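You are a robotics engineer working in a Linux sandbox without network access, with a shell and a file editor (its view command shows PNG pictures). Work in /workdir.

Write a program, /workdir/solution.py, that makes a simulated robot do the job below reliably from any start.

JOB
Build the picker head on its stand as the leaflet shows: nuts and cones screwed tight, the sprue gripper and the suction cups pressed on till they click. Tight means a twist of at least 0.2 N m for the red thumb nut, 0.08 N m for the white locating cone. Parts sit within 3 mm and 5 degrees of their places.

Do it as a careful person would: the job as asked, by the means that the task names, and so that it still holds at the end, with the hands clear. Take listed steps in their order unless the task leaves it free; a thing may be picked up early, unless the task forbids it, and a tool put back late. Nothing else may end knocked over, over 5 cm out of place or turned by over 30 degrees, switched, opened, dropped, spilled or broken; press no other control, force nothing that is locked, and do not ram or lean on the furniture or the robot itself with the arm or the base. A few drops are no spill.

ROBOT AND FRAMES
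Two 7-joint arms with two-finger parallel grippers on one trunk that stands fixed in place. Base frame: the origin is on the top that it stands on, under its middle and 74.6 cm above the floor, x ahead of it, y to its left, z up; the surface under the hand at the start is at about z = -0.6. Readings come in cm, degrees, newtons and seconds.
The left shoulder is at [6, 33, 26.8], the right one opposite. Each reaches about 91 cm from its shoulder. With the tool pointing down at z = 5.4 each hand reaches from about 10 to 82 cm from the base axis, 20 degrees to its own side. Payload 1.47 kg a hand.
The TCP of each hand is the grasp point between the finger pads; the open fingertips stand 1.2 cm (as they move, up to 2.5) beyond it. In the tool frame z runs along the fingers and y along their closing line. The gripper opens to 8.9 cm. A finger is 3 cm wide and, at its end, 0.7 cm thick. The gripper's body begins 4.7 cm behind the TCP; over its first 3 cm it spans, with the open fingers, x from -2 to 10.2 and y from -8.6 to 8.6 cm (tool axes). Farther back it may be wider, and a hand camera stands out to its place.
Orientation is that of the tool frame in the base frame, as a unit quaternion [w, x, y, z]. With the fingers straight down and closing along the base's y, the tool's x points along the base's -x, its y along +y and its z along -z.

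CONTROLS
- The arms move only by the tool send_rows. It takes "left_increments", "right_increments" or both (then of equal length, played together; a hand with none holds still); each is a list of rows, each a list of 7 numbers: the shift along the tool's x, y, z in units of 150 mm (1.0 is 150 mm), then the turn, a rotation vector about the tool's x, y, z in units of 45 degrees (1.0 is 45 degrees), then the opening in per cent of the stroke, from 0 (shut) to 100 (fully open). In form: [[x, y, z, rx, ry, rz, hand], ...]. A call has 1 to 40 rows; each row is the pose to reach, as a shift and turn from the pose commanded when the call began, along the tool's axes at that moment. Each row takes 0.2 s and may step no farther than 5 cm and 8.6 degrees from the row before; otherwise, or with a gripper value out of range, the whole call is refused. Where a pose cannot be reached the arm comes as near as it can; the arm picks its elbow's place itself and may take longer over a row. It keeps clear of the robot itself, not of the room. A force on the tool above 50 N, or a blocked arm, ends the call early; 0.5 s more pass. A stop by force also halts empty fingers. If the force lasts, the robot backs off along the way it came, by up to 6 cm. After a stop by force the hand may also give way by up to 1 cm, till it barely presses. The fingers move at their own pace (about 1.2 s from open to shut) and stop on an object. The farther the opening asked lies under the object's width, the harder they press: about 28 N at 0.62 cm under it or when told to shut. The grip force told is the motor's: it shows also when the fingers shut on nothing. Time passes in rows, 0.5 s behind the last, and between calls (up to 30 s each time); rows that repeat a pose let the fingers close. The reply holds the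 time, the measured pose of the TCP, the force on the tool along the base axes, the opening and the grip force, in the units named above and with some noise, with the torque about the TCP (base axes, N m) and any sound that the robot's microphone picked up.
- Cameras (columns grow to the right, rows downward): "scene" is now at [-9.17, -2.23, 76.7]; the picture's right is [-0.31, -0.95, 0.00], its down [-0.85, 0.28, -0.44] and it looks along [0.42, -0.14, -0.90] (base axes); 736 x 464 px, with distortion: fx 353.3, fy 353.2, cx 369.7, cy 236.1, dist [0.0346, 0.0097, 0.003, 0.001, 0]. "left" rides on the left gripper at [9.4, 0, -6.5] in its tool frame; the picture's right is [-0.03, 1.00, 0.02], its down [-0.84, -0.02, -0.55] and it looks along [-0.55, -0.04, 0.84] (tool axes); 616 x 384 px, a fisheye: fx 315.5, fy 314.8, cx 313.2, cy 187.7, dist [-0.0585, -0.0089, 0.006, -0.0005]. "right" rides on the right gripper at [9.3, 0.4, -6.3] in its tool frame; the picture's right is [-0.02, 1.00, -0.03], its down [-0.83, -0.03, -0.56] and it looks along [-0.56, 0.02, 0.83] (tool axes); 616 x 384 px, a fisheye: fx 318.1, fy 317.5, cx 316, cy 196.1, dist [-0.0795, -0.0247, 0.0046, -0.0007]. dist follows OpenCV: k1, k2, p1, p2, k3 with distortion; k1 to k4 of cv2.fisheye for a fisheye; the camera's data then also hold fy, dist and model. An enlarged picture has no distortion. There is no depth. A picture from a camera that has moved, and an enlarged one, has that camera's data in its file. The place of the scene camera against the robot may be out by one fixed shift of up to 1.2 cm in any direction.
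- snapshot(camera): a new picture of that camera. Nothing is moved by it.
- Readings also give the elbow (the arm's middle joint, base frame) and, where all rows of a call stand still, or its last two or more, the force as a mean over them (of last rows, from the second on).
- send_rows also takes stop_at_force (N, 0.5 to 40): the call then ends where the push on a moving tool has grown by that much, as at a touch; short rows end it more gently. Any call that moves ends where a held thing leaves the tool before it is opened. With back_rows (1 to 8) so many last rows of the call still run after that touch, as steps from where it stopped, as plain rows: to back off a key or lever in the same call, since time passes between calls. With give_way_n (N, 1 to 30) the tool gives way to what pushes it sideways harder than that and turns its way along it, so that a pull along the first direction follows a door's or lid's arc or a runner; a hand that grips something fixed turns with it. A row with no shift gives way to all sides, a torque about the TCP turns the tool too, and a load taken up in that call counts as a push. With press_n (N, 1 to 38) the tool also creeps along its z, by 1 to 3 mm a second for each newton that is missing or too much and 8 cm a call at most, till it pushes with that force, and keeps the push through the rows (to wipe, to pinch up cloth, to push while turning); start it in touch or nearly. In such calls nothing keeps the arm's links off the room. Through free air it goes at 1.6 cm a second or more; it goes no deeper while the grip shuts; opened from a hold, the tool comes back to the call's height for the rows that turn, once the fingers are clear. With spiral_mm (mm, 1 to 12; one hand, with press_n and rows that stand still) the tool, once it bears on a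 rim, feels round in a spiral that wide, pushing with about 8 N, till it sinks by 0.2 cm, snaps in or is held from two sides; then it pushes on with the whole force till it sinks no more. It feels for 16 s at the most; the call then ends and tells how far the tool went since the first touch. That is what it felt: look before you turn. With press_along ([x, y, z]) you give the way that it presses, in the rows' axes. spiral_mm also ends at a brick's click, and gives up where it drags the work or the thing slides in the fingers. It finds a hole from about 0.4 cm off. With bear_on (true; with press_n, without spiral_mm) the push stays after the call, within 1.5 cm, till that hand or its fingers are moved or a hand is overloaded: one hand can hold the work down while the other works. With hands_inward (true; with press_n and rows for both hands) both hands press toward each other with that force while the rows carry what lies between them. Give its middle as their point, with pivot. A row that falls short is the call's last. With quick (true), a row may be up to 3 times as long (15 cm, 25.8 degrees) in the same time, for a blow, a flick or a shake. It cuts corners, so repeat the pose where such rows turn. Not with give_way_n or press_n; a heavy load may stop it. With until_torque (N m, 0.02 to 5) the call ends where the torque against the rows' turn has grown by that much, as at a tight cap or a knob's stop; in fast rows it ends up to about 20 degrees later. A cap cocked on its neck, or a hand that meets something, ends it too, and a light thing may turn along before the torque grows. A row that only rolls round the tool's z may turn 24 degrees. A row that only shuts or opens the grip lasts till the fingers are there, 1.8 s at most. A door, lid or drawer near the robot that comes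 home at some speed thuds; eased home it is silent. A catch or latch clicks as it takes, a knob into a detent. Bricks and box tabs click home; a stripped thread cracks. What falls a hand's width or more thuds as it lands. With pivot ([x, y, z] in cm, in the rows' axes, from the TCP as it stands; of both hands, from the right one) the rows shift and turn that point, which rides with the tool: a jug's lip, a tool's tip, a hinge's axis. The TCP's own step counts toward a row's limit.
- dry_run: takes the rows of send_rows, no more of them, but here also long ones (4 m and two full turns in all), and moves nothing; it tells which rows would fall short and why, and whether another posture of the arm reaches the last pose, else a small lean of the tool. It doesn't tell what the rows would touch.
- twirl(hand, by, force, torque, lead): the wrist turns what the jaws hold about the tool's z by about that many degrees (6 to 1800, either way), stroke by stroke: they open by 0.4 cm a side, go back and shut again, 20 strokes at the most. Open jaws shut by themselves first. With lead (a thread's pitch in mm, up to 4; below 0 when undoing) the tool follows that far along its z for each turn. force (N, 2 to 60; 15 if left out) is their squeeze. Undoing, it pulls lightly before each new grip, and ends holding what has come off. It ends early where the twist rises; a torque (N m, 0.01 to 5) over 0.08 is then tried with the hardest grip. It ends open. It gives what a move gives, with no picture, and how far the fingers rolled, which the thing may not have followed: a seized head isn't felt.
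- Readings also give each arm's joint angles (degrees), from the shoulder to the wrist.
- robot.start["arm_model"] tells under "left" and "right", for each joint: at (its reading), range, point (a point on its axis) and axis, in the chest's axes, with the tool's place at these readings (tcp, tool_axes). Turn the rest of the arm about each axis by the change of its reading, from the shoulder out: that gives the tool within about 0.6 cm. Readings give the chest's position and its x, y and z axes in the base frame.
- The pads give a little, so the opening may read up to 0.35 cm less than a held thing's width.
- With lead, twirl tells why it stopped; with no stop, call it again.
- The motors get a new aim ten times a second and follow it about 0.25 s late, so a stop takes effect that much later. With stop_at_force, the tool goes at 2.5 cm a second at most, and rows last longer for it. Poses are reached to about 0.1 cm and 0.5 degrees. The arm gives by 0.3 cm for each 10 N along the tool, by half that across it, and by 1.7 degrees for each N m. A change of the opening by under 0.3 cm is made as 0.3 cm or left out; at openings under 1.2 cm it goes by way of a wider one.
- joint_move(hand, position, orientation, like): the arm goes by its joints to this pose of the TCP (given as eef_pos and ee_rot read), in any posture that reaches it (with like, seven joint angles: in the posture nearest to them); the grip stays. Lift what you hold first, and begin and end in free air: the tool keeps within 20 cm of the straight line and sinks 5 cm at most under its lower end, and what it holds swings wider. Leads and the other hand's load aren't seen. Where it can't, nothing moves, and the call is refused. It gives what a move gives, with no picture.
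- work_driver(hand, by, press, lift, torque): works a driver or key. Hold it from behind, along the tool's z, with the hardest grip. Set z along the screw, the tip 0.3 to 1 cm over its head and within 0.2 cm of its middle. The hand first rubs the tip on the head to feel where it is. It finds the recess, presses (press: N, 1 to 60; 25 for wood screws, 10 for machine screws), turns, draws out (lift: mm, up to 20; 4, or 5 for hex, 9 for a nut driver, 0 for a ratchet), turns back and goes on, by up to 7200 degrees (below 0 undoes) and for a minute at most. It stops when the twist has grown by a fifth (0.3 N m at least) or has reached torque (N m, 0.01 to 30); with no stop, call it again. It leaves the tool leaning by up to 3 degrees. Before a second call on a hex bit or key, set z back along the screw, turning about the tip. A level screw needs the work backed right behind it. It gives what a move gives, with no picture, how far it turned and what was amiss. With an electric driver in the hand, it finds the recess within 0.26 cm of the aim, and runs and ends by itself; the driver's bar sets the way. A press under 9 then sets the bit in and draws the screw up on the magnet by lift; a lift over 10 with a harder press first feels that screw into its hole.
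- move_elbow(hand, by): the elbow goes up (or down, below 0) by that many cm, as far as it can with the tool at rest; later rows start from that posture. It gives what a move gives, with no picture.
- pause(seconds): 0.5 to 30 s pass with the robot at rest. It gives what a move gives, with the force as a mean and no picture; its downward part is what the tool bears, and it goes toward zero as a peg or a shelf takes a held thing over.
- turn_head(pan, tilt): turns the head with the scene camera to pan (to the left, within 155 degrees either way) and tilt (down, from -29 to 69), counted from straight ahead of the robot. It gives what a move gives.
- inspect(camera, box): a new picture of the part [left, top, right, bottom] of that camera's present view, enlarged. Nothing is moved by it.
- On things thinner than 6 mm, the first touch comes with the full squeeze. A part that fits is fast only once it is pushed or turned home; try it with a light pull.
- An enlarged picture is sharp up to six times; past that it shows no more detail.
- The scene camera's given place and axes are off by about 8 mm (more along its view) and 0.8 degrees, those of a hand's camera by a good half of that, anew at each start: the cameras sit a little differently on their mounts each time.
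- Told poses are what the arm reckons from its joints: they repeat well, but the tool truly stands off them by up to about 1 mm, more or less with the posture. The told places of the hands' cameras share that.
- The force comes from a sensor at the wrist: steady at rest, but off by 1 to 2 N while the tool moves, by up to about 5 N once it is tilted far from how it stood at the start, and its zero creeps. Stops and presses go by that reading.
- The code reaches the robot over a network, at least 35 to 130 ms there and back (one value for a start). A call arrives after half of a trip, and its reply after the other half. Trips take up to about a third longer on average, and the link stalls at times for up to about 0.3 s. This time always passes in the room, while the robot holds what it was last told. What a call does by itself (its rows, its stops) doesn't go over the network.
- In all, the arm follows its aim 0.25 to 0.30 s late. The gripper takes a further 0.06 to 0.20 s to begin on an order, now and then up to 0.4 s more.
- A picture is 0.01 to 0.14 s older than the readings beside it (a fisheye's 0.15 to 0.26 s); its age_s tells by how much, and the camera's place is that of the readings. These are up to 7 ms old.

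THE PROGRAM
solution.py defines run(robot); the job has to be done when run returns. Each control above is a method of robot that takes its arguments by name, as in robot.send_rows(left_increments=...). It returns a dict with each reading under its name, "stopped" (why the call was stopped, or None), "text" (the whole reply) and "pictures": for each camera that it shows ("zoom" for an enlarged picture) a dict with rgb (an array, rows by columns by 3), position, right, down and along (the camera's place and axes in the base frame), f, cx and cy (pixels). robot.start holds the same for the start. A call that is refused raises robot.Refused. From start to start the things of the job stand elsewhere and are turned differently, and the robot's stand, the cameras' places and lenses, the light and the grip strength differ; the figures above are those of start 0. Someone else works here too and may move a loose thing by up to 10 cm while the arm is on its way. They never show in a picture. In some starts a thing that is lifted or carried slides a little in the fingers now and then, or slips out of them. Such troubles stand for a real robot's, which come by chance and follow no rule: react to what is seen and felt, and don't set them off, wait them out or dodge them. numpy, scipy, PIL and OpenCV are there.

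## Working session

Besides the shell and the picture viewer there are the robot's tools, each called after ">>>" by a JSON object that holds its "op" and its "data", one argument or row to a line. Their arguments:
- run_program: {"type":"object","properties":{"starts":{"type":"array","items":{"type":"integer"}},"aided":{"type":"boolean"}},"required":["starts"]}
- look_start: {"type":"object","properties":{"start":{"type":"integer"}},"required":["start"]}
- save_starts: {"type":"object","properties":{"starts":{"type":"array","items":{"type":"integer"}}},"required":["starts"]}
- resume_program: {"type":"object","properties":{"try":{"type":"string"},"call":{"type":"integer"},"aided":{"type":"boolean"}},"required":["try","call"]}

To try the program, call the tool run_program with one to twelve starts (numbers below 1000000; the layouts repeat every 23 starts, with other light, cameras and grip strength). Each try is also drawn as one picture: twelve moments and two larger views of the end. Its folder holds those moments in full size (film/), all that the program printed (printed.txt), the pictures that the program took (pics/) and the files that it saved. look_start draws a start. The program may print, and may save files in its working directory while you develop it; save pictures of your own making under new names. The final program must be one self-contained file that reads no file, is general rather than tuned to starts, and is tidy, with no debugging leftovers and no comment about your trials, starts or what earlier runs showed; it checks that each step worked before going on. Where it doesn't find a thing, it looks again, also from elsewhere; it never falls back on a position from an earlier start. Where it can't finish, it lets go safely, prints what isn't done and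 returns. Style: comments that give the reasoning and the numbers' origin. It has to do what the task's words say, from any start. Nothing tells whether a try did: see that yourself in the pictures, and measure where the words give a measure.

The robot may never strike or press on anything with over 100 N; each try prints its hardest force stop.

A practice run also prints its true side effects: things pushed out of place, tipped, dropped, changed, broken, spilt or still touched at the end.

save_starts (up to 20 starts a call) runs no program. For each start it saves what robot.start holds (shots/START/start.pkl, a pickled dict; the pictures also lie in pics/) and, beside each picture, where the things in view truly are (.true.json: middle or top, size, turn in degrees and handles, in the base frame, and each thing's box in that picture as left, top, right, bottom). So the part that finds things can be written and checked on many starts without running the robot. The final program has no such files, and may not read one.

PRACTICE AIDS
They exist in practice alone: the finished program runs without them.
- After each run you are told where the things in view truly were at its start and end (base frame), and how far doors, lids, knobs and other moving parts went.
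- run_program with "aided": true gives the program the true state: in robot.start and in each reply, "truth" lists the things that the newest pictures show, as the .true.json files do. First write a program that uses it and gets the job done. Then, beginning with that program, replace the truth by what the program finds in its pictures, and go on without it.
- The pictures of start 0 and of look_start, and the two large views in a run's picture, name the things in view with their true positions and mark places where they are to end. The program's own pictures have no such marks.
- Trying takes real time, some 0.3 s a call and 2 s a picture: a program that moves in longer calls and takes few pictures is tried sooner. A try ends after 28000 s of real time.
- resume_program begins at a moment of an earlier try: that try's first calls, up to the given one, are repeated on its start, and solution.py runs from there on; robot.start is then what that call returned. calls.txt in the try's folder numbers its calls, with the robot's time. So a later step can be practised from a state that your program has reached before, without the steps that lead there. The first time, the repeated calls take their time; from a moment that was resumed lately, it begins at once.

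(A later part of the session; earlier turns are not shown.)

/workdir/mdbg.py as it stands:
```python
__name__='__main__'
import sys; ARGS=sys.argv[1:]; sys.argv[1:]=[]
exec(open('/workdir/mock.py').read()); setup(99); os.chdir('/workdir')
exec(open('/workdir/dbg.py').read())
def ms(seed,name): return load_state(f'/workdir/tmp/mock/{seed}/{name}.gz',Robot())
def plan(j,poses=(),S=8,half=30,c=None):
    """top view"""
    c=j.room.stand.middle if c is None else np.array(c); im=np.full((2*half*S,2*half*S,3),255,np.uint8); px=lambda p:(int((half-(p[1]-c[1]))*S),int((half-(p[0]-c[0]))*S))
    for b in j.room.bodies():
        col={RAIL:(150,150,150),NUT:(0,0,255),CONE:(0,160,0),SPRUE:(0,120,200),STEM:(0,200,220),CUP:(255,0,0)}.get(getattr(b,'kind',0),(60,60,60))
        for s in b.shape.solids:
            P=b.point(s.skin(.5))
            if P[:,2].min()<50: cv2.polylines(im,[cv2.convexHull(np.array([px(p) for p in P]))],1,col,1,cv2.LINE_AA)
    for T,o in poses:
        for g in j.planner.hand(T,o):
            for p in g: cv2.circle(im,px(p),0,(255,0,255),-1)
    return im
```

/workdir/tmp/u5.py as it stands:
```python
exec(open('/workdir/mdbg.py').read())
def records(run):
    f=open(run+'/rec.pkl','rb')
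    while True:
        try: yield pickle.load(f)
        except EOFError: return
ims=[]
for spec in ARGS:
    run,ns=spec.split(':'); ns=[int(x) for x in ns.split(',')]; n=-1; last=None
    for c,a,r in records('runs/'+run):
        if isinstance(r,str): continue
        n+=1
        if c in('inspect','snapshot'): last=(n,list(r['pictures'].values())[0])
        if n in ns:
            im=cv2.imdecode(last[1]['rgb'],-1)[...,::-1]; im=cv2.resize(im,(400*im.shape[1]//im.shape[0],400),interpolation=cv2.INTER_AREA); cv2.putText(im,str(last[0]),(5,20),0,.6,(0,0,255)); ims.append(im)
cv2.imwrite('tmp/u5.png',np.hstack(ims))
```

```bash
cd /workdir && cat src/g_planner.py
```

```text
# ---------------------------------------------------------------- planning
# Costs only rank the choices. 1 is a small drawback, such as a gap of 4 mm or
# a pitch of 40 degrees; from about 5 on, an extra regrip is the safer way.

HOVER = 7.0                  # the hand comes in a straight line from this far
LEVERS = np.radians([55, 55, 20, 40, 25, 25, 11])      # cm that the hand goes per degree of a joint
COLUMN_BALLS = 8             # so many of an arm's first balls stay where they are


def ball_gap(some, others):
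    return (cdist(some[:, :3], others[:, :3]) - some[:, 3:] - others[:, 3]).min()


def shortest_way(places, tolls, is_clear):
    """The stops from place 0 to place 1, or None. A leg is checked only when it is needed."""
    lengths, queue, reached = cdist(places, places), [(0, 0, [0])], set()
    while queue:
        _, gone, way = heapq.heappop(queue)
        if way[-1] in reached or (len(way) > 1 and not is_clear(*way[-2:])):
            continue
        if way[-1] == 1:
            return way[1:]
        reached.add(way[-1])
        for k in {1, *np.argsort(lengths[way[-1]])[:28].tolist()} - reached:
            so_far = gone + lengths[way[-1], k] + tolls[k]
            heapq.heappush(queue, (so_far + lengths[k, 1], so_far, [*way, k]))
    return None


def levelling(held, pitch):
    """How a held part would lean if let go at a pitch of the tool, and the pitch that spares it
    the tipping."""
    part = held.moved(Pose(pointing_down(0, pitch)))
    tipping = turn_onto(part.upward, Z)
    return angle_between(tipping @ part.pose.axis, Z), pitch + turn_vector(tipping)[1]


def fall_of(held, width, pitch):
    """Leaning pads can't bring every part all the way down: how far it has to be let fall."""
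    tool = Pose(pointing_down(0, pitch))
    hand = np.vstack(hand_balls(round(width, 1)))
    return max(held.moved(tool).bottom + 0.05 - (tool(hand[:, :3])[:, 2] - hand[:, 3]).min(), 0)


def ways_to_set_down(held, width):
    """Lean, pitch and fall, the most upright first. Past these pitches the hand meets the bench."""
    ways = {(round(lean), round(pitch, 1))
            for lean, pitch in (levelling(held, pitch) for pitch in (0, -36, 36, 66))}
    for lean, pitch in sorted(ways, key=lambda way: (way[0], abs(way[1]))):
        if -38 < pitch < 68 and (fall := fall_of(held, width, pitch)) < 1.3:
            yield lean, pitch, fall
    yield 180, 0, fall_of(held, width, 0)        # failing those, it is left to tip over by itself


def squared(held):
    """A part as the closing fingers leave it: in their middle, and flat against the pads."""
    axis = held.pose.axis
    normals = [axis, unit(Y - axis[1] * axis)] if held.kind.is_round else held.pose.R.T
    normal = max((side * normal for normal in normals for side in SIDES), key=lambda n: n[1])
    held = held.at(held.pose.turned(turn_onto(normal, Y), held.grip_point))
    return held.shifted(-held.middle[1] * Y)


def closings(part):
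    """The tool's yaws at which level fingers close squarely on a part, and its width there."""
    if part.spins_freely:
        return [(yaw, part.size[1]) for yaw in range(0, 360, 15)]
    axes = [Z, np.cross(part.pose.axis, Z), part.pose.axis] if part.kind.is_round else part.pose.R.T
    return [(heading(axis) + side, size) for axis, size in zip(axes, part.size)
            if abs(axis[2]) < 0.7 and size < FULL_OPENING - 1 for side in (-90, 90)]


@dataclass(frozen=True)
class Grip:
    """A way to take a part."""
    yaw: float
    pitch: float = 0
    aside: float = 0             # the fingers' level shift along their pads, from the grip point
    rise: float = 0              # the share of its usual depth that the grip gives up

    def closing(self, part):
        if part.spins_freely:
            return self.yaw, part.size[1]
        return min(closings(part), key=lambda closing: abs(wrap(closing[0] - self.yaw)))

    def serves_to_mount(self, part):
        most_aside = 3 if part.kind is RAIL else 0.95
        return (not self.pitch and not self.rise and abs(self.aside) < most_aside
                and self.closing(part)[1] == part.size[1])

    def holding(self, part):
        """The part in the tool's frame, and its width between the fingers."""
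        return squared(part.moved(self.pose(part).inverse())), self.closing(part)[1]

    def least_lean(self, part):
        """How near to upright the part can be set down. Only a squat one bears a short fall."""
        return min((lean for lean, _, fall in ways_to_set_down(*self.holding(part))
                    if not fall or part.kind in (NUT, CUP)), default=np.inf)

    def pose(self, part):
        """The grip point comes to the middle of the level line across the 3.1 cm pads. Leaning
        pads reach it with a corner, which goes deeper, but stays 2.2 mm over the bench."""
        yaw, width = self.closing(part)
        depth = part.grip_point[2] - part.bottom - (0.22 if self.pitch else 0.3)
        usual = part.scale * (part.kind.grip_z - part.kind.tip_z) + 0.7 * bool(self.pitch)
        depth = (1 - self.rise) * min(depth, usual if part.lean < 45 else 1.1)
        sine, cosine = abs(np.sin(np.radians(self.pitch))), np.cos(np.radians(self.pitch))
        from_corner = min(depth / max(sine, 1e-6), 3.1) / 2
        R = pointing_down(yaw, self.pitch)
        in_tool = [np.sign(self.pitch) * (from_corner - 1.55),
                   (part.grip_point - part.middle) @ R[:, 1],
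                   fingertip(width) - (depth - from_corner * sine) / cosine]
        return Pose(R, part.grip_point - R @ in_tool + self.aside * toward(yaw))


def any_grip(grip):
    return True


@dataclass
class Reach:
    """A hand's pose at its work, with the straight way there."""
    arm: Arm
    pose: Pose
    back: np.ndarray             # from the pose to where the straight way begins
    opening: float
    cost: float = 0

    @property
    def hover(self):
        return self.pose.shifted(self.back)


class Planner:
    def __init__(self, room, arms):
        self.room, self.arms = room, arms
        self.shunned = []        # reaches that went badly
        self.random = np.random.default_rng(0)

    @contextmanager
    def trying(self, reach):
        """A reach that ends in trouble costs more from then on, so that another gets its turn."""
        try:
            yield
        except Trouble:
            self.shunned.append(reach)
            raise

    def mishaps(self, reach):
        """How often such a reach has gone badly; one to the same place, but turned, counts less."""
        return sum(1 if norm(turn_vector(old.pose.R.T @ reach.pose.R)) < 25 else 0.4
                   for old in self.shunned
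                   if old.arm is reach.arm and norm(old.pose.p - reach.pose.p) < 4)

    def other(self, arm):
        return self.arms[arm is self.arms[0]]

    def hand(self, pose, opening):
        return [np.c_[pose(group[:, :3]), share * group[:, 3]]
                for group, share in zip(hand_balls(round(opening, 1)), (1, self.room.caution))]

    def whole_arm(self, arm, joints):
        fingers, palm = self.hand(arm.forward(joints)[0], FULL_OPENING)
        return np.vstack([*arm.balls(joints), fingers[::15], palm[::7]])

    def gaps(self, arm, pose, joints, opening, obstacles, load=None, other=None):
        """The gaps left over the bench, about the fingers, the hand, the arm and the load, and
        between the links. Without `other`, only the other arm's column counts: the rest yields."""
        fingers, palm = self.hand(pose, opening)
        carried = balls(load.moved(pose).skin(0.6) if load else np.empty((0, 3)), 0)
        yield self.room.floor_gap(np.vstack([fingers, palm, carried]))
        yield self.room.gap(fingers, obstacles)
        yield self.room.gap(palm, obstacles)
        column, upper, fore, wrist = arm.balls(joints)
        margin = self.room.caution * SELF_GAP
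        links = np.vstack([upper, fore, wrist]) + [0, 0, 0, margin]
        yield min(self.room.gap(links, obstacles), self.room.floor_gap(wrist))
        if load:
            yield self.room.gap(carried, obstacles)
        hand = np.vstack([fingers[::3], palm, carried[::3]])
        other = column * [1, -1, 1, 1] + [0, 0, 0, margin] if other is None else other
        yield min(ball_gap(hand, np.vstack([column, upper, fore, other])) - margin,
                  ball_gap(wrist, np.vstack([column, upper])) - margin,
                  ball_gap(links, other) - margin, AMPLE)

    def price(self, reach, obstacles):
        """Add what narrow gaps and a cramped arm cost; infinite if the reach can't be made."""
        arm, worst, postures = reach.arm, 0, []
        for share in (0, 1, 0.25, 0.6):
            pose, cost = reach.pose.shifted(share * reach.back), 0
            postures.append(arm.posture(pose))
            if postures[-1] is None or np.ptp(postures, 0).max() > 220:
                return np.inf
            for k, gap in enumerate(self.gaps(arm, pose, postures[-1], reach.opening, obstacles)):
                if gap < 0:
                    return np.inf
                if k:            # to come near the bench is a reach's purpose
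                    cost += 1 / (gap + 0.3) - 1 / (AMPLE + 0.3)
            worst = max(worst, cost)
        to_limits = abs(postures[0][:, None] - arm.limits).min()
        return reach.cost + worst + max(25 - to_limits, 0) / 15 + 5 * self.mishaps(reach)

    @staticmethod
    def cheapest(options, price):
        """The option (a reach, then its details) of least price, or None. A price is never
        under the reach's own cost, so the search can end early."""
        best, least = None, np.inf
        for option in sorted(options, key=lambda option: option[0].cost):
            if option[0].cost + 0.15 >= least:
                break
            cost = price(*option)
            if cost < least:
                best, least = (replace(option[0], cost=cost), *option[1:]), cost
        return best

    def picking(self, part, arms, suits, try_hard=True, but=()):
        """The best reach and grip for a part, among the grips that suit, or None."""
        obstacles, bodies = self.room.obstacles([part, *but]), list(self.room.gaps_round(part, but))
        most = 7.4 if part.kind is RAIL else 1.2       # farther aside, the pads would miss it

        def options(grips):
            for grip in filter(suits, grips):
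                pose, width = grip.pose(part), grip.closing(part)[1]
                backs = (Z, -pose.axis) if grip.pitch else (Z,)
                for arm, slack, back in itertools.product(arms, (1.4, 0.6), backs):
                    cost = (abs(grip.pitch) / 40 + 2.6 * (grip.aside / most) ** 2
                            + 2 * (width > 3.5)          # held by its ends, a part swings
                            + 4 * grip.rise ** 2 + 0.6 * (slack < 1) + 0.2 * (back is not Z)
                            + abs(level_distance(pose.p, arm.shoulder) - 40) / 60)
                    yield Reach(arm, pose, HOVER * back, width + slack, cost), grip

        def price(reach, grip):
            cost = self.price(reach, obstacles)
            if (cost == np.inf or self.mishaps(reach) >= 3
                    or not self.room.can_shift(part, reach.back, but)):
                return np.inf
            seen = in_sight(part.skin(1.0), reach.hover(reach.arm.mount.p), bodies)
            return cost + 4 * (1 - seen.mean())

        yaws = [yaw for yaw, _ in closings(part)]
        asides = most * np.array([0, 0.3, -0.3, 0.7, -0.7])
        usual = itertools.product(yaws, (0, 15, -15, 27, -27, -35, 40, 52, 62), asides)
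        # In a tight corner, the few grips that fit may lie between the usual ones.
        odd = self.random.uniform([0, -37, -most, 0], [360, 55, most, 0.8], (1200 * try_hard, 4))
        odd[::3, 1::2] = 0
        return (self.cheapest(options(itertools.starmap(Grip, usual)), price)
                or self.cheapest(options(itertools.starmap(Grip, odd)), price))

    def mounting(self, arms, seat):
        """The best reach from above to a seat, such that what the hand holds fits, or None."""
        options, back = [], (seat.kind.entry + HOVER) * Z
        for arm, (yaw, width), slack in itertools.product(arms, closings(seat), (1.0, 0.6)):
            pose = Grip(yaw, 0, arm.load.grip_point[0] if arm.load else 0).pose(seat)
            if Grip(yaw).serves_to_mount(seat):
                # The camera sees most of the stand when it hangs over the stand's middle.
                cost = (level_distance(pose(arm.mount.p), self.room.stand.middle) / 10
                        + 0.6 * (slack < 1) + 2 * (level_distance(arm.pose.p, pose.p) > 10))
                options.append((Reach(arm, pose, back, width + slack, cost),))
        obstacles = self.room.obstacles()
        best = self.cheapest(options, lambda reach: self.price(reach, obstacles))
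        return best and best[0]

    def can_twirl(self, reach):
        """A twirl may roll the hand all the way round; it minds the robot, but not the room."""
        obstacles = self.room.obstacles(ROBOT_BASE + BARRED)
        return all(self.room.gap(self.hand(reach.pose @ Pose(turn(Z, roll)), reach.opening)[1],
                                 obstacles) > 0 for roll in range(0, 360, 10))

    def direct(self, seat, parts, try_hard=True):
        """The part, reach and grip that best fill a seat in one go; None if all are awkward."""
        plans = []
        for arm in self.arms:
            mounting = self.mounting([arm], seat)
            for part in parts:
                if mounting and part.kind is seat.kind and part.lean < 10:
                    best = self.picking(part, [arm], lambda grip: grip.serves_to_mount(part),
                                        try_hard)
                    if best and best[0].cost < 6:
                        plans.append((best[0].cost + mounting.cost, part, *best))
        return min(plans, key=lambda plan: plan[0])[1:] if plans else None

    def will_be_shut_in(self, part):
        """The rails overhang the plate: would a part be hard to take when its turn comes?"""
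        if level_distance(part.middle, self.room.stand.middle) > 17 or part.kind is RAIL:
            return False
        later, step = copy.copy(self.room), KINDS.index(part.kind)
        later.built = [later.seat(kind, place) for kind in KINDS[:step + 1] for place in kind.seats]
        later.loose = [other for other in later.loose if other.kind in KINDS[step:]]
        best = Planner(later, self.arms).picking(part, self.arms, any_grip)
        return not best or best[0].cost > 4

    def is_handy(self, part):
        """Whether a part is easily brought on: to a seat if it stands, or else toward upright."""
        if part.lean < 10:
            return bool(self.direct(self.room.next_seat(part.kind), [part], False))
        return bool(self.picking(
            part, self.arms, lambda grip: grip.least_lean(part) < part.lean - 45, False))

    def putting(self, arm, held, width, near, but=()):
        """The best reach that sets a held part on the bench, as upright as can be, or None."""
        obstacles, spots = self.room.obstacles(but), self.room.free_spots(self.arms, near)
        handy = {}

        def price(reach):
            part = held.moved(reach.pose)
            if self.room.gap(balls(part.skin(1.0), 1.5), obstacles) < 0:
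                return np.inf
            cost, part = self.price(reach, obstacles), part.settled(self.room.level)
            lie = (*part.middle.round(), part.spins_freely or round(heading(reach.pose.R[:, 1])))
            if cost < np.inf and lie not in handy:
                handy[lie] = self.is_handy(part)
            return cost + 3 * (not handy.get(lie))

        for _, pitch, fall in ways_to_set_down(held, width):
            options = []
            for (rank, spot), yaw in itertools.product(enumerate(spots), range(0, 360, 30)):
                tool = Pose(pointing_down(yaw, pitch))
                part = held.moved(tool)
                pose = tool.shifted(spot - [*part.middle[:2], part.bottom - fall])
                for slant in range(1 + (abs(pitch) > 10)):
                    back, cost = HOVER * unit(Z - slant * pose.axis), rank / 4 + 0.1 * slant
                    options.append((Reach(arm, pose, back, width + 1.4, cost),))
            best = self.cheapest(options, price)
            if best:
                return best[0]
        return None

    def moving(self, part):
        """The reach and the grip by which to take a part to a roomy spot, nearer to upright if
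        that can be done, or None."""
        def suits(grip):
            return grip not in failed and grip.least_lean(part) < most_lean

        for most_lean in (max(part.lean - 45, 10), 190):
            failed = []
            while len(failed) < 6 and (best := self.picking(part, self.arms, suits)):
                reach, grip = best
                held, width = grip.holding(part)
                put = self.putting(reach.arm, held, width, part.middle, [part])
                if put and held.moved(put.pose).lean < most_lean:
                    return best
                failed.append(grip)
        return None

    def nudging(self, part):
        """A reach that sets the shut fingertips beside a part, and the level push that brings it
        to where a grip fits, or at least elsewhere; or None."""
        obstacles, but_part = self.room.obstacles(), self.room.obstacles([part])
        fingers, options = hand_balls(0)[0][:, :3], []
        for ahead in map(toward, heading(self.room.stand.pose.R[:, 0]) + np.arange(0, 360, 15)):
            for length in (2, 4, 7):
                if not self.room.can_shift(part, length * ahead):
                    break
                cost = 4 * (not self.picking(part.shifted(length * ahead), self.arms, any_grip,
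                                             False, [part])) - length / 4
                for yaw, pitch, roll, aside, up in self.random.uniform(
                        [0, -35, -35, -0.5, 0.2], [360, 60, 35, 0.5, 1.1], (40, 5)):
                    R = pointing_down(yaw, *self.random.random() * np.array([pitch, roll]))
                    tips = fingers @ R.T
                    at = part.middle + aside * part.radius * np.cross(Z, ahead)
                    at -= fingertip(0) * R[:, 2]
                    at[2] = max(part.bottom, part.middle[2] - 1.2) + up - tips[:, 2].min()
                    while part.distance(tips + at, 1).min() < 0.25:
                        at -= 0.15 * ahead
                    back = HOVER * unit(Z - 2 * self.random.random() * R[:, 2])
                    options += [(Reach(arm, Pose(R, at), back, 0, cost), length * ahead)
                                for arm in self.arms]

        def price(reach, push):
            cost = self.price(reach, obstacles)
            for share in (1, 0.6, 0.3):
                if cost < np.inf:
                    on = replace(reach, pose=reach.pose.shifted(share * push))
                    cost = max(cost, self.price(on, but_part))
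            return cost

        return self.cheapest(options, price)

    def route(self, arm, goal, other_joints):
        """Postures through which an arm gets to another with room to spare, or None. They are
        sought on the way it came and among raised and drawn-in forms of both ends, then among
        blends of those."""
        obstacles, other = self.room.obstacles(), self.whole_arm(self.other(arm), other_joints)

        def toll(joints):
            """A load is carried low: should it slip, it then bounces less far."""
            return 5 + 4 * bool(arm.load) * max(arm.forward(joints)[0].p[2] - 15, 0)

        def gaps(joints):
            return np.array([*self.gaps(arm, arm.forward(joints)[0], joints, arm.opening, obstacles,
                                        arm.load, other)])

        def is_free(joints):
            """Only near an end may a gap be under 1 cm, and hardly narrower than it is there."""
            needed = [at_end - 0.12 for end, at_end in ends if norm((joints - end) * LEVERS) < 8]
            found = gaps(joints)
            return all(found > np.min([*needed, np.ones_like(found)], 0))

        @lru_cache(maxsize=None)
        def is_clear(a, b):
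            leg = (stops[b] - stops[a]) * LEVERS
            balked = sum(unit(leg) @ unit(balk * LEVERS) > 0.85 for balk in arm.balks[-12:])
            if a == 0 and balked > 1:
                return False     # the robot's own guard has twice stopped a swing in that direction
            # A probe for each 1.5 cm; the golden ratio spreads them well from the first on.
            shares = np.arange(1, norm(leg) // 1.5 + 1) * 0.618 % 1
            return all(is_free(stops[a] + share * (stops[b] - stops[a])) for share in shares)

        if abs(goal - arm.joints).max() < 8 and norm(arm.forward(goal)[0].p - arm.pose.p) < 0.3:
            return []
        stops = [arm.joints, goal]
        ends = [(end, gaps(end)) for end in stops]
        if ends[1][1].min() < -0.05:
            return None
        # A twirl leaves the elbow swung out; the shoulder alone lifts the hand from any posture.
        more = [arm.joints - lift * arm.senses * (np.arange(7) == 1) for lift in (12, 25)]
        more += arm.trail[-8:]
        for end in (arm.pose, arm.forward(goal)[0]):
            bearing = heading(end.p - arm.shoulder)
            yaws = heading(end.R[:, 1]) + 90 - bearing, 90, -90
            more += [arm.posture(end.shifted(rise * Z)) for rise in (5, 12, 24)]
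            more += [arm.posture(arm.perch(bearing, reach, height, yaw)) for yaw in yaws
                     for reach, height in ((30, 15), (32, 22), (21, 42), (36, 42))]
        for _ in range(3):
            stops += [joints for joints in more if joints is not None and is_free(joints)]
            way = shortest_way(np.array(stops) * LEVERS, list(map(toll, stops)), is_clear)
            if way:
                return [stops[k] for k in way]
            a, b = self.random.choice(stops, (2, 100))
            more = a + self.random.random((100, 1)) * (b - a) + self.random.normal(0, 15, a.shape)
            more = np.clip(more * (np.arange(7) != 2), *arm.limits.T)
        return None

    def parkings(self, arm, work):
        """Postures in which an arm leaves room for the other's balls: the best, and then
        others that point clearly elsewhere."""
        obstacles, found = self.room.obstacles(), []
        for bearing, reach, yaw in itertools.product(range(-165, 61, 15), (26, 40), (0, 90, -90)):
            pose = arm.perch(arm.inward * bearing, reach, 40, yaw)
            joints = arm.posture(pose)
            if joints is None or min(self.gaps(arm, pose, joints, arm.opening, obstacles)) <= 1.5:
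                continue
            gap = ball_gap(self.whole_arm(arm, joints)[COLUMN_BALLS:], work)
            if gap > SELF_GAP:
                # Drawn in, an arm leans its elbow back over the work.
                cost = abs(bearing + 75) / 60 + abs(yaw) / 300 - reach / 20
                found.append((cost - min(gap, 7), joints))
        while found:
            best = min(found, key=lambda pair: pair[0])[1]
            yield best
            found = [(cost, joints) for cost, joints in found if abs(joints[0] - best[0]) > 50]
```

```bash
cd /workdir && python3 tmp/u5.py 024_start54:1127,1141 2>&1 | tail -3; python3 lg.py 024_start54 1148 1290 | cut -c1-200 | head -120
```

```text
 . 1150 2454.7 rows L 1 [18.47 7.73 36.71] F [2.0 -0.7 1.2] w 8.88 0.0
 . 1165 2473.1 rows R 1 [18.06 -7.92 35.93] F [-1.2 -2.2 -1.0] w 8.88 0.1
< survey  = 8views
MAP (cup@[24.43 0.30 0.94]/85) rack body@[35.58 -47.03 -0.31]y60.1k1.042 level -0.31 unsure (cup@[68.04 30.16 0.96]/0 cup@[69.76 27.74 0.96]/0 cup@[67.11 33.51 0.96]/0)
< direct cup@[19.33 -12.82 9.09]/0 (cup@[24.43 0.30 0.94]/85) = None
> make_ready (cup@[24.43 0.30 0.94]/85)
> move_aside cup@[24.43 0.30 0.94]/85
 < direct cup@[19.33 -12.82 9.09]/0 (cup@[34.57 -2.61 0.96]/0) False = (cup@[34.57 -2.61 0.96]/0 L[34.57 -2.61 2.72]y0p0o4.1c0.1 G(0,0,0.0))
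 < direct cup@[19.33 -12.82 9.09]/0 (cup@[25.77 11.94 0.96]/0) False = (cup@[25.77 11.94 0.96]/0 L[25.77 11.94 2.72]y30p0o4.1c0.9 G(30,0,0.0))
 < direct cup@[19.33 -12.82 9.09]/0 (cup@[33.51 9.36 0.96]/0) False = (cup@[33.51 9.36 0.96]/0 L[33.51 9.36 2.72]y0p0o4.1c0.1 G(0,0,0.0))
 < moving cup@[24.43 0.30 0.94]/85 = (R[24.43 1.01 2.85]y-90p-27o4.1c0.7 G(-90,-27,0.0))
 > pick cup@[24.43 0.30 0.94]/85 R[24.43 1.01 2.85]y-90p-27o4.1c0.7 G(-90,-27,0.0)
 > approach R[24.43 1.01 2.85]y-90p-27o4.1c0.7
  . 1178 2496.0 cpu7 rows R 1 [12.91 -60.06 35.93] F [0.1 -0.1 -0.3] w 4.09 0.1
 > locate R cup@[24.43 0.30 0.94]/85
  ~ fit_resting cup@[24.38 1.99 0.96]/0 moved [-0.05 0.14 -0.00] [0.00 -0.00 -0.00] share 0.27
  ~ fit_resting cup@[24.45 0.62 0.94]/85 moved [-0.08 -0.03 0.00] [-0.00 0.00 0.66] share 0.32
  ~ fit_resting cup@[24.42 0.29 0.94]/85 moved [-0.01 -0.16 0.00] [0.00 -0.00 0.72] share 0.88
  ~ fit_resting cup@[24.41 0.51 0.96]/180 moved [-0.02 -0.04 -0.00] [-0.00 -0.00 0.00] share 0.19
  ~ fit_resting cup@[24.42 0.29 0.94]/85 moved [-0.00 -0.02 0.00] [0.00 -0.00 0.97] share 0.87
  ~ fit_resting cup@[24.44 0.62 0.94]/85 moved [-0.09 -0.08 0.00] [0.00 0.00 0.82] share 0.31
  ~ fit_resting cup@[24.42 0.29 0.94]/85 moved [-0.00 -0.00 0.00] [0.00 0.00 0.03] share 0.88
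  ~ fit_resting cup@[24.44 0.63 0.94]/85 moved [-0.08 -0.06 0.00] [-0.00 0.00 0.18] share 0.31
 < locate  = cup@[24.42 0.29 0.94]/85
 . 1186 2508.2 rows R 1 [24.37 0.96 9.86] F [-1.5 -0.4 -1.1] w 4.09 0.1
 . 1187 2511.8 rows R 15 {s4} [24.40 1.03 2.86] F [-1.0 -0.8 -1.4] w 4.09 0.1
 . 1188 2513.8 rows R 1 [24.41 1.08 2.87] F [-1.2 -1.1 -0.1] w 2.08 10.1
 . 1189 2514.9 rows R 2 [24.41 1.08 2.87] F [-1.3 -1.1 -0.2] w 2.08 10.5
 . 1190 2516.3 rows R 4 [24.45 1.04 4.98] F [-1.6 -0.6 -0.9] w 2.08 10.2
 . 1191 2517.6 rows R 3 [24.38 1.01 9.91] F [-1.1 -1.2 -1.1] w 2.08 9.2
 > put_down R
 < direct cup@[19.33 -12.82 9.09]/0 (cup@[24.85 0.12 0.96]/0) False = (cup@[24.85 0.12 0.96]/0 L[24.85 0.12 2.72]y0p0o4.1c0.0 G(0,0,0.0))
 < direct cup@[19.33 -12.82 9.09]/0 (cup@[18.92 0.58 0.96]/0) False = (cup@[18.92 0.58 0.96]/0 L[18.92 0.58 2.72]y45p0o4.1c0.1 G(45,0,0.0))
 < direct cup@[19.33 -12.82 9.09]/0 (cup@[30.77 -0.34 0.96]/0) False = (cup@[30.77 -0.34 0.96]/0 L[30.77 -0.34 2.72]y0p0o4.1c0.0 G(0,0,0.0))
 < direct cup@[19.33 -12.82 9.09]/0 (cup@[25.31 6.03 0.96]/0) False = (cup@[25.31 6.03 0.96]/0 L[25.31 6.03 2.72]y45p0o4.1c0.3 G(45,0,0.0))
 < direct cup@[19.33 -12.82 9.09]/0 (cup@[19.38 6.49 0.96]/0) False = (cup@[19.38 6.49 0.96]/0 L[19.38 6.49 2.72]y60p0o4.1c0.8 G(60,0,0.0))
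 > approach R[23.92 1.73 2.53]y120p58o4.1c1.2
  . 1195 2532.2 rows R 24 [23.93 1.67 9.46] F [-1.9 -2.4 -1.8] w 2.08 9.6
  . 1196 2533.1 rows R 1 [23.97 1.65 9.48] F [-1.8 -2.5 -2.3] w 2.08 10.1
 > measure_load R
  ~ fit_held cup@[24.85 0.06 8.49]/0 moved [0.02 -0.00 0.03] [-0.04 0.01 -0.01] share 0.69
  ~ fit_held cup@[24.85 0.08 8.63]/2 moved [0.01 -0.01 -0.02] [-0.56 -0.28 -0.02] share 0.77
  ~ fit_held cup@[25.07 -0.30 8.80]/26 moved [0.03 -0.03 -0.11] [-1.94 -1.10 0.00] share 0.54
 . 1200 2535.4 rows R 1 [23.96 1.78 9.59] F [-1.8 -2.2 -2.1] w 2.08 10.1
 . 1201 2538.7 rows R 13 {s4} [23.94 1.68 3.39] F [-1.8 -2.3 -2.4] w 2.08 10.0
 . 1202 2540.9 rows R 8 {s3} [23.94 1.64 2.48] F [-1.5 -2.6 -1.7] w 2.08 10.2
 . 1203 2542.2 rows R 1 [23.94 1.64 2.48] F [-1.4 -2.8 -2.0] w 4.09 0.0
 . 1204 2543.6 rows R 4 [23.98 1.67 4.57] F [-1.9 -2.7 -2.3] w 4.09 0.0
 . 1205 2545.0 rows R 3 [23.93 1.68 9.47] F [-1.9 -2.7 -2.3] w 4.09 0.0
< move_aside  = True
< direct cup@[19.33 -12.82 9.09]/0 (cup@[24.82 0.05 0.96]/0) = (cup@[24.82 0.05 0.96]/0 L[24.82 0.05 2.72]y0p0o4.1c0.0 G(0,0,0.0))
> pick cup@[24.82 0.05 0.96]/0 L[24.82 0.05 2.72]y0p0o4.1c0.0 G(0,0,0.0)
> approach L[24.82 0.05 2.72]y0p0o4.1c0.0
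 . 1206 2547.8 rows L 1 [-28.67 52.94 40.01] F [-1.1 -0.9 0.8] w 4.12 0.0
> locate L cup@[24.82 0.05 0.96]/0
 ~ fit_resting cup@[24.90 0.02 0.96]/0 moved [-0.07 -0.03 0.00] [0.00 -0.00 -0.00] share 0.81
 ~ fit_resting cup@[24.99 -0.14 0.94]/85 moved [-0.04 0.01 -0.00] [0.00 0.00 -0.33] share 0.16
 ~ fit_resting cup@[26.07 -0.27 0.94]/85 moved [0.14 0.08 0.00] [0.00 0.00 -0.23] share 0.23
 ~ fit_resting cup@[25.42 -0.18 0.96]/180 moved [0.05 0.07 0.00] [-0.00 -0.00 0.00] share 0.19
 ~ fit_resting cup@[24.90 0.02 0.96]/0 moved [-0.12 -0.02 0.00] [0.00 -0.00 -0.00] share 0.79
 ~ fit_resting cup@[24.90 0.02 0.97]/0 moved [-0.10 -0.00 0.00] [0.00 -0.00 -0.00] share 0.80
< locate  = cup@[24.90 0.02 0.97]/0
. 1221 2575.1 rows L 1 [24.86 -0.01 9.67] F [-0.9 -0.8 0.6] w 4.12 0.0
. 1222 2578.5 rows L 14 {s4} [24.90 -0.03 2.78] F [-0.9 -1.1 0.7] w 4.12 0.0
. 1223 2580.5 rows L 1 [24.90 -0.03 2.79] F [-1.0 -1.1 0.9] w 2.08 9.5
. 1224 2581.6 rows L 2 [24.90 -0.03 2.79] F [-0.9 -0.9 0.9] w 2.08 9.7
. 1225 2583.0 rows L 4 [24.88 0.02 4.90] F [-1.0 -0.9 0.4] w 2.08 9.3
. 1226 2584.2 rows L 3 [24.90 0.04 9.78] F [-0.7 -0.9 0.5] w 2.08 9.2
> insert L cup@[19.33 -12.82 9.09]/0
> approach L[19.33 -12.82 10.85]y120p0o3.7c2.4
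. 1229 2589.3 rows L 3 [19.34 -12.78 14.27] F [-0.8 -1.2 0.8] w 2.08 9.2
> measure_load L
 ~ fit_held cup@[19.28 -12.74 12.45]/1 moved [0.01 -0.00 0.00] [0.64 0.45 0.01] share 0.78
 ~ fit_held cup@[19.34 -12.84 12.61]/2 moved [0.00 -0.00 -0.03] [-0.11 -0.16 0.00] share 0.72
 ~ fit_held cup@[19.26 -12.71 12.43]/1 moved [-0.04 0.06 -0.06] [0.40 0.33 -0.00] share 0.76
~ <genexpr> body@[23.68 -20.89 4.26]y85.4k1.042 moved [-0.02 0.02 -0.02] [-0.00 0.00 0.01] share 0.88
~ <genexpr> body@[23.68 -20.89 4.26]y85.4k1.042 moved [-0.02 0.02 -0.02] [-0.00 0.00 0.01] share 0.88
. 1233 2593.5 rows L 5 {s4} [19.36 -12.82 12.17] F [-0.7 -0.9 0.5] w 2.64 26.7
. 1234 2594.3 rows L 1 {s4} [19.36 -12.78 12.32] F [-0.9 -0.9 0.5] w 2.64 27.1
. 1235 2596.6 rows L 8 {s4} [19.28 -12.82 11.01] F [-0.7 -0.4 1.1] w 2.64 26.6 STOP: touch
. 1236 2597.9 rows L 1 [19.28 -12.82 11.00] F [-0.9 -1.0 0.4] w 3.7 0.0
. 1237 2599.3 rows L 4 [19.30 -12.86 13.38] F [-0.9 -0.8 0.8] w 3.7 0.2
. 1238 2600.7 rows L 3 [19.32 -12.84 18.78] F [-1.0 -0.9 0.2] w 3.7 0.0
> approach L[19.33 -12.82 10.85]y120p0o3.7c0.4
> inspect_seat L cup@[19.33 -12.82 9.09]/0
. 1241 2603.3 rows L 1 [19.34 -12.82 18.77] F [-1.0 -0.8 0.3] w 6.01 0.1
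~ <genexpr> body@[23.69 -20.89 4.25]y85.3k1.042 moved [-0.00 0.02 -0.03] [-0.00 -0.00 -0.01] share 0.84
~ <genexpr> body@[23.69 -20.89 4.25]y85.3k1.042 moved [-0.00 0.02 -0.03] [-0.00 -0.00 -0.01] share 0.84
~ inspect_seat cup@[19.32 -12.84 9.29]/0 moved [0.03 -0.04 0.13] [0.16 0.07 0.00] share 0.87
< inspect_seat  = (cup@[19.32 -12.84 9.29]/0 0.23)
> press_home L[19.33 -12.82 10.85]y120p0o3.7c0.4 cup@[19.32 -12.84 9.29]/0
. 1245 2606.9 rows L 1 [19.34 -12.82 18.76] F [-1.0 -0.8 0.3] w 0.0 20.9
. 1246 2609.8 rows L 11 {s4} [19.33 -12.83 13.70] F [-0.7 -1.0 0.7] w 0.0 20.6
. 1247 2611.6 rows L 6 {s4} [19.34 -12.89 12.94] F [-1.0 -0.8 1.5] w 0.0 21.7 STOP: touch
. 1248 2612.5 rows L 1 [19.34 -12.90 12.94] F [-1.4 0.5 5.1] w 0.0 22.0
. 1249 2613.3 rows L 1 [19.35 -12.92 12.93] F [-1.5 1.4 7.0] w 0.0 22.2
. 1250 2614.2 rows L 1 [19.36 -12.90 12.93] F [-1.8 1.1 8.4] w 0.0 21.8
. 1251 2615.0 rows L 1 [19.33 -12.91 12.93] F [-1.1 2.0 11.8] w 0.0 22.0
. 1252 2615.9 rows L 1 [19.38 -12.93 12.92] F [-2.2 3.2 13.8] w 0.0 21.9
. 1253 2616.7 rows L 1 [19.36 -12.93 12.92] F [-1.6 3.0 16.3] w 0.0 21.5
. 1254 2617.6 rows L 1 [19.37 -12.90 12.94] F [-1.8 4.1 18.3] w 0.0 22.1
. 1255 2618.4 rows L 1 [19.36 -12.92 12.93] F [-2.4 6.1 22.3] w 0.0 21.5
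. 1256 2619.3 rows L 1 [19.35 -12.89 12.93] F [-1.5 5.3 23.2] w 0.0 21.9
. 1257 2620.1 rows L 1 [19.34 -12.91 12.92] F [-1.8 6.3 26.7] w 0.0 21.8
. 1258 2621.0 rows L 1 [19.35 -12.95 12.92] F [-1.9 7.3 28.7] w 0.0 22.1
. 1259 2621.9 rows L 1 [19.36 -12.95 12.83] F [-1.5 7.7 30.7] w 0.0 22.2 [heard: snap]
. 1260 2623.1 rows L 3 [19.26 -12.86 12.90] F [-1.1 -0.8 0.4] w 0.0 20.1
. 1261 2624.4 rows L 3 [19.32 -12.86 14.66] F [-1.1 -0.5 0.3] w 0.0 20.5
. 1262 2625.6 rows L 3 [19.27 -12.80 18.81] F [-1.2 -1.0 0.6] w 0.0 20.6
< press_home  = True
> approach L[19.33 -12.82 10.85]y120p0o3.7c0.4
. 1264 2628.3 rows L 1 [19.33 -12.81 18.78] F [-1.0 -0.8 1.0] w 3.7 0.0
> inspect_seat L cup@[19.33 -12.82 9.09]/0
. 1266 2629.9 rows L 1 [19.33 -12.81 18.78] F [-1.0 -0.9 0.7] w 6.01 0.1
~ <genexpr> body@[23.69 -20.88 4.25]y85.4k1.042 moved [-0.01 0.03 -0.03] [-0.00 -0.00 0.00] share 0.85
~ <genexpr> body@[23.69 -20.88 4.25]y85.4k1.042 moved [-0.01 0.03 -0.03] [-0.00 -0.00 0.00] share 0.85
~ inspect_seat cup@[19.34 -12.81 9.20]/0 moved [-0.02 0.02 -0.05] [0.16 0.10 -0.00] share 0.88
< inspect_seat  = (cup@[19.34 -12.81 9.20]/0 0.14)
```

View /workdir/tmp/u5.png

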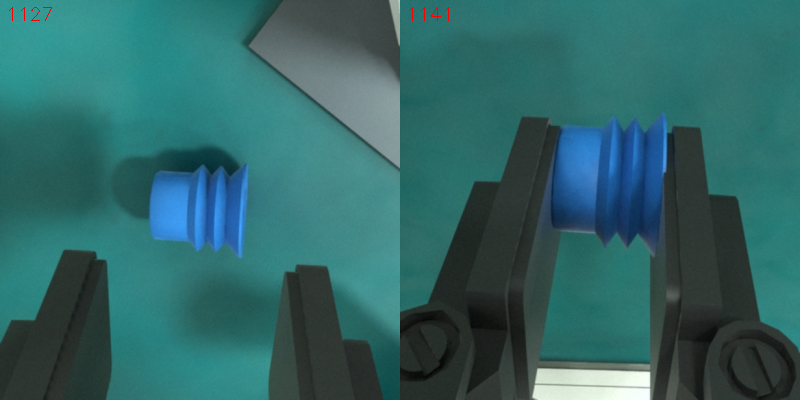

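```bash
cd /workdir && grep -n "def settled" -B45 -A22 src/b_shapes.py; grep -n "def fit_held" -A32 src/*.py | cut -d- -f3- ; sed -n 298,318p src/h_job.py
```

```text
85-# The twist asked (N m), half as much again as the job's since the wrist also feels rubbing,
86-# and the thread's pitch (mm).
87-TIGHT = {NUT: (0.3, 1.25), CONE: (0.14, 1.0)}
88-CLICKING = (SPRUE, CUP)
89-# Lower than this over its seat, a part has found its way: between `entry` and its thread or catch.
90-SLIDES_TO = {RAIL: 0.35, NUT: 1.15, CONE: 0.75, SPRUE: 0.8, STEM: 0.4, CUP: 0.5}
91-
92-
93-@dataclass(eq=False)
94-class Part(Body):
95-    kind: Kind = None
96-
97-    @property
98-    def grip_point(self):
99-        return self.point(Z * self.kind.grip_z)
100-
101-    @property
102-    def size(self):
103-        return 2 * self.scale * self.shape.half
104-
105-    @property
106-    def lean(self):
107-        return angle_between(self.pose.axis, Z)
108-
109-    @property
110-    def spins_freely(self):
111-        """Whether it stands so straight that the fingers may close on it from any side."""
112-        return self.kind.is_round and self.size[2] * norm(self.pose.axis[:2]) < 0.8
113-
114-    @cached_property
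115-    def bottom(self):
116-        return self.skin(0.4)[:, 2].min()
117-
118-    @property
119-    def upward(self):
120-        """The direction that will point up once it has come to rest, by the least tipping."""
121-        spins = [180 - heading(self.pose.R[2])] if self.kind.is_round else [0, 180]
122-        return max((self.pose.R @ (rest @ turn(Z, spin))[2]
123-                    for rest in self.kind.rests for spin in spins), key=lambda up: up[2])
124-
125-    def swung(self, degrees, axis=Z):
126-        """Turned about the middle of its main piece, the one that bears its colour."""
127-        about = self.point(self.shape.solids[0].middle)
128-        return self.at(self.pose.turned(turn(axis, degrees), about))
129-
130:    def settled(self, level):
131-        return self.at(self.pose.turned(turn_onto(self.upward, Z), self.middle)).resting_on(level)
132-
133-
134-# --------------------------------------------------------------- the robot
135-# Sizes that the robot's description leaves out are measured from pictures.
136-
137-def fixed(*solids, pose=Pose()):
138-    return Body(Shape(solids), pose)
139-
140-
141-MAST = [fixed(Lathe([(5.4, -1), (5.4, 5.5), (4, 7.5)]), Box(21.2, 5.4, 7.5, 10.3, (-2.4, 0))),
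142-        fixed(Box(2.4, 2.4, 0, 60), Box(14, 14, 60, 76), pose=Pose(turn(Y, -12), 9 * Z))]
143-ARM_FOOT = Shape([Box(16.4, 13, -1, 0), Lathe([(6.3, 0), (6.3, 1.2)])])
144-ARM_FEET = [Body(ARM_FOOT, Pose(p=(6, 33 * s, 0))) for s in SIDES]
145-ARM_PLUGS = [fixed(Box(7, 7, 0, 6, (-7.5, 0)), pose=foot.pose) for foot in ARM_FEET]
146-ROBOT_BASE = [*MAST, *ARM_FEET, *ARM_PLUGS]
147-# The robot counts the space over its feet as its body, and lets no hand in.
148-BARRED = [fixed(Box(16.4, 13, 0, 9), pose=foot.pose) for foot in ARM_FEET]
149-
150-FULL_OPENING = 8.9
151-SQUEEZE = 1.0                # so far under its width, a hard part gets 28 N and a rubber cup 10 N
152-
src/e_finding.py:192:def fit_held(view, part, tool_axes):
    """A held part's exact place. It can only have slid along the pads and swung about their
    closing line; each wider swing is believed only if it explains the picture clearly better."""
    seen = search_body([view], [part], 0.2, 0.04, axes=tool_axes.T[:2])
    seen, best = fit_body([view], seen, [0.1, 0.05, 0.04, 0.5, 1, 0.5], (), tool_axes, 0.1)
    part = seen if best > 0.6 else part
    for most, enough in ((4, 0.88), (24, 0.8), (100, 0.5)):
        if best > enough:
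            break
        guesses = [part.at(part.pose.turned(turn(tool_axes[:, 1], swing), part.grip_point))
                   for swing in spaced(-most, most, 8 / part.radius)]
        slid = search_body([view], guesses, 0.9, 0.08, axes=tool_axes.T[::2])
        slid, share = fit_body([view], slid, [0.4, 0.1, 0.4, 0.5, 6, 0.5], (), tool_axes)
        if share > max(best + 0.12, 0.5 + most / 500):
            seen = slid
        best = max(best, share)
    return seen


def best_views(views, body, others, count=3):
    """The views that show the most of a body, and from nearest."""
    def worth(view):
        points = body.skin(1.5)
        seen = view.shows(view.project(points)) & in_sight(points, view.pose.p, others)
        return seen.mean() * view.pixels_per_cm(body.middle) * sample(
            view.unhidden, view.project(points)[None]).mean()

    return sorted(views, key=worth)[-count:]


def pick_out(chart, kind, scale, level, others):
    """How sure the most likely part of a kind on a chart is, and that part. Its colour gives up
    to 0.5 and its edges up to 1, so a part in plain view comes to more than 1."""
                raise Trouble(f"the fingers did not get the {name}")
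        arm.load = squared(seen.moved(arm.pose.inverse()))
        room.loose.remove(seen)
        self.back_off(arm, reach.back)

    def measure_load(self, arm):
        """See how the part lies in the fingers. They squeeze a cup oval."""
        tool = arm.pose
        part = arm.load.moved(tool)
        view = self.look(arm, part.middle, 1.15 * part.radius + 0.9)
        arm.check_grip()
        if part.kind is CUP:
            across = unit(np.cross(tool.R[:, 1], part.pose.axis))
            axes = np.c_[across, np.cross(part.pose.axis, across), part.pose.axis]
            part = replace(part, pose=Pose(axes, part.pose.p), shape=Flattened(
                CUP_SHAPE, arm.width / (2 * part.scale * CUP_SHAPE.half[1])))
        arm.load = arm.load.at(tool.inverse() @ fit_held(view, part, tool.R).pose)

    def put_down(self, arm):
        """Set the held part on a roomy spot, upright if the grip allows it."""
        room, name = self.room, arm.load.kind.name
```

```bash
cd /workdir && sed -n 1,120p src/b_shapes.py
```

```text
# --------------------------------------------------------------- the parts
# Sizes are in cm, measured from enlarged pictures. The whole kit shares one
# scale factor, which is measured on the stand.

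PLATE_HEIGHT = 4.4           # the stand's plate over the bench; its top is the stand's z = 0
RAIL_Y, CONE_X, DOWEL_X, STEM_X = 4.8, 4.4, 3.6, 7.4
STUD_HEIGHT, CONE_STUD_HEIGHT, DOWEL_HEIGHT = 3.95, 1.2, 1.0
SIDES = (-1, 1)


def pin(radius, height, at, count):
    return Lathe([(radius, 0), (radius, height - 0.09), (radius - 0.09, height)], at, count, [0, 2])


PLATE = Box(11.2, 12.4, -1.4, 0, counts=(30, 30, 3))
STAND = Shape([PLATE,
               *(pin(0.39, STUD_HEIGHT, (0, s * RAIL_Y), 24) for s in SIDES),
               *(pin(0.3, CONE_STUD_HEIGHT, (s * CONE_X, 0), 16) for s in SIDES),
               *(pin(0.295, DOWEL_HEIGHT, (s * DOWEL_X, t * RAIL_Y), 16)
                 for s in SIDES for t in SIDES)],
              [Pocket(2.1, 2.7, 0)])
STAND_FOOT = Shape([Box(12.2, 13.3, -PLATE_HEIGHT, -3.6), Box(11.2, 12.4, -3.6, -1.4)])


def rails_at(*ys, on=None):
    holes = [(0, 0.43), *((s * x, r) for x, r in ((DOWEL_X, 0.325), (STEM_X, 0.53)) for s in SIDES)]
    solids = [Box(17.6, 2.2, 0, 2, (0, y), (30, 6, 4)) for y in ys]
    marks = [Hole((x, y, z), r) for x, r in holes for y in ys for z in (0, 2)]
    return Shape([*on.solids, *solids], [*on.marks, *marks]) if on else Shape(solids, marks)


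RAIL_SHAPE, STAND_WITH_RAILS = rails_at(0), rails_at(-RAIL_Y, RAIL_Y, on=STAND)
NUT_SHAPE = Shape([Lathe([(0.8, 0), (0.8, 0.52), (1.26, 0.52), (1.26, 1.6)], count=48,
                         rims=[0, 2, 3])], [Hole((0, 0, z), 0.43, 40) for z in (0, 1.6)])
CONE_SHAPE = Shape([Lathe([(1, 0), (1, 3.8), (0.8, 3.8), (0.8, 4.8), (0.2, 6.6)], count=48,
                          rims=[0, 1, 4])], [Hole((0, 0, 0), 0.33)])
SPRUE_SHAPE = Shape([Box(2, 2.6, 0, 4.6, counts=(10, 14, 20)),
                     *(Box(0.9, 0.6, 4.6, 7, (0, s * 0.7), (4, 3, 8)) for s in SIDES)])
STEM_SHAPE = Shape([Lathe([(0.5, 0), (0.5, 2.4), (0.85, 2.4), (0.85, 3.74), (0.81, 3.78),
                           (0.35, 3.78), (0.35, 4.5), (0.255, 4.7)], count=40,
                          rims=[0, 2, 4, 5, 7])])
CUP_SHAPE = Shape([Lathe([(0.95, 0), (0.95, 0.9), (1.2, 1.17), (0.97, 1.45), (1.2, 1.75),
                          (0.97, 2.0), (1.3, 2.43)], count=56, rims=[0, 2, 4, 6])])
RACK_SHAPE = Shape([Box(17, 4, 0, 2.8, counts=(30, 8, 4))])
LEAFLET_SHAPE = Shape([Tent(43.5, 20, 27.5)])
TALLEST_THING = 30           # the leaflet at its largest


@dataclass(frozen=True, eq=False)
class Kind:
    """A kind of part. Its z points up as it is mounted; the fingers close along its y."""
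    name: str
    shape: Shape
    colour: str
    seats: tuple                 # places of its origin, in the stand's frame
    entry: float                 # its height over the seat where it first meets its mate
    grip_z: float                # the height on it of the middle of the grip
    tip_z: float                 # and of the fingertips, in a grip from above
    rests: tuple                 # the ways it can lie, as turns from upright; the steadiest first

    @property
    def is_round(self):
        return isinstance(self.shape.solids[0], Lathe)


def corner_seats(z):
    return tuple((s * STEM_X, t * RAIL_Y, z) for s in SIDES for t in SIDES)


UPRIGHT, LYING, UPSIDE_DOWN = (turn(Y, lean) for lean in (0, 90, 180))
RAIL = Kind("rail", RAIL_SHAPE, "pale", tuple((0, s * RAIL_Y, 0) for s in SIDES),
            entry=STUD_HEIGHT, grip_z=1.2, tip_z=0.5, rests=(UPRIGHT, turn(X, 90)))
NUT = Kind("thumb nut", NUT_SHAPE, "red", tuple((0, s * RAIL_Y, 2) for s in SIDES),
           entry=STUD_HEIGHT - 2, grip_z=1.0, tip_z=0.42, rests=(UPRIGHT, LYING, UPSIDE_DOWN))
CONE = Kind("locating cone", CONE_SHAPE, "pale", tuple((s * CONE_X, 0, 0) for s in SIDES),
            entry=CONE_STUD_HEIGHT, grip_z=2.8, tip_z=2.3, rests=(LYING, UPRIGHT))
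SPRUE = Kind("sprue gripper", SPRUE_SHAPE, "brass", ((0, 0, -0.9),),
             entry=0.9, grip_z=3.2, tip_z=3.0, rests=(LYING, UPRIGHT, LYING @ turn(Z, 90)))
STEM = Kind("cup stem", STEM_SHAPE, "brass", corner_seats(-0.4),
            entry=2.4, grip_z=3.1, tip_z=2.65, rests=(UPRIGHT, turn(Y, 86)))
CUP = Kind("suction cup", CUP_SHAPE, "blue", corner_seats(3.4),
           entry=0.9, grip_z=1.4, tip_z=0.5, rests=(UPRIGHT, turn(Y, 85), UPSIDE_DOWN))
KINDS = (RAIL, NUT, CONE, SPRUE, STEM, CUP)          # in the leaflet's order

# The twist asked (N m), half as much again as the job's since the wrist also feels rubbing,
# and the thread's pitch (mm).
TIGHT = {NUT: (0.3, 1.25), CONE: (0.14, 1.0)}
CLICKING = (SPRUE, CUP)
# Lower than this over its seat, a part has found its way: between `entry` and its thread or catch.
SLIDES_TO = {RAIL: 0.35, NUT: 1.15, CONE: 0.75, SPRUE: 0.8, STEM: 0.4, CUP: 0.5}


@dataclass(eq=False)
class Part(Body):
    kind: Kind = None

    @property
    def grip_point(self):
        return self.point(Z * self.kind.grip_z)

    @property
    def size(self):
        return 2 * self.scale * self.shape.half

    @property
    def lean(self):
        return angle_between(self.pose.axis, Z)

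    @property
    def spins_freely(self):
        """Whether it stands so straight that the fingers may close on it from any side."""
        return self.kind.is_round and self.size[2] * norm(self.pose.axis[:2]) < 0.8

    @cached_property
    def bottom(self):
        return self.skin(0.4)[:, 2].min()

    @property
    def upward(self):
        """The direction that will point up once it has come to rest, by the least tipping."""
```

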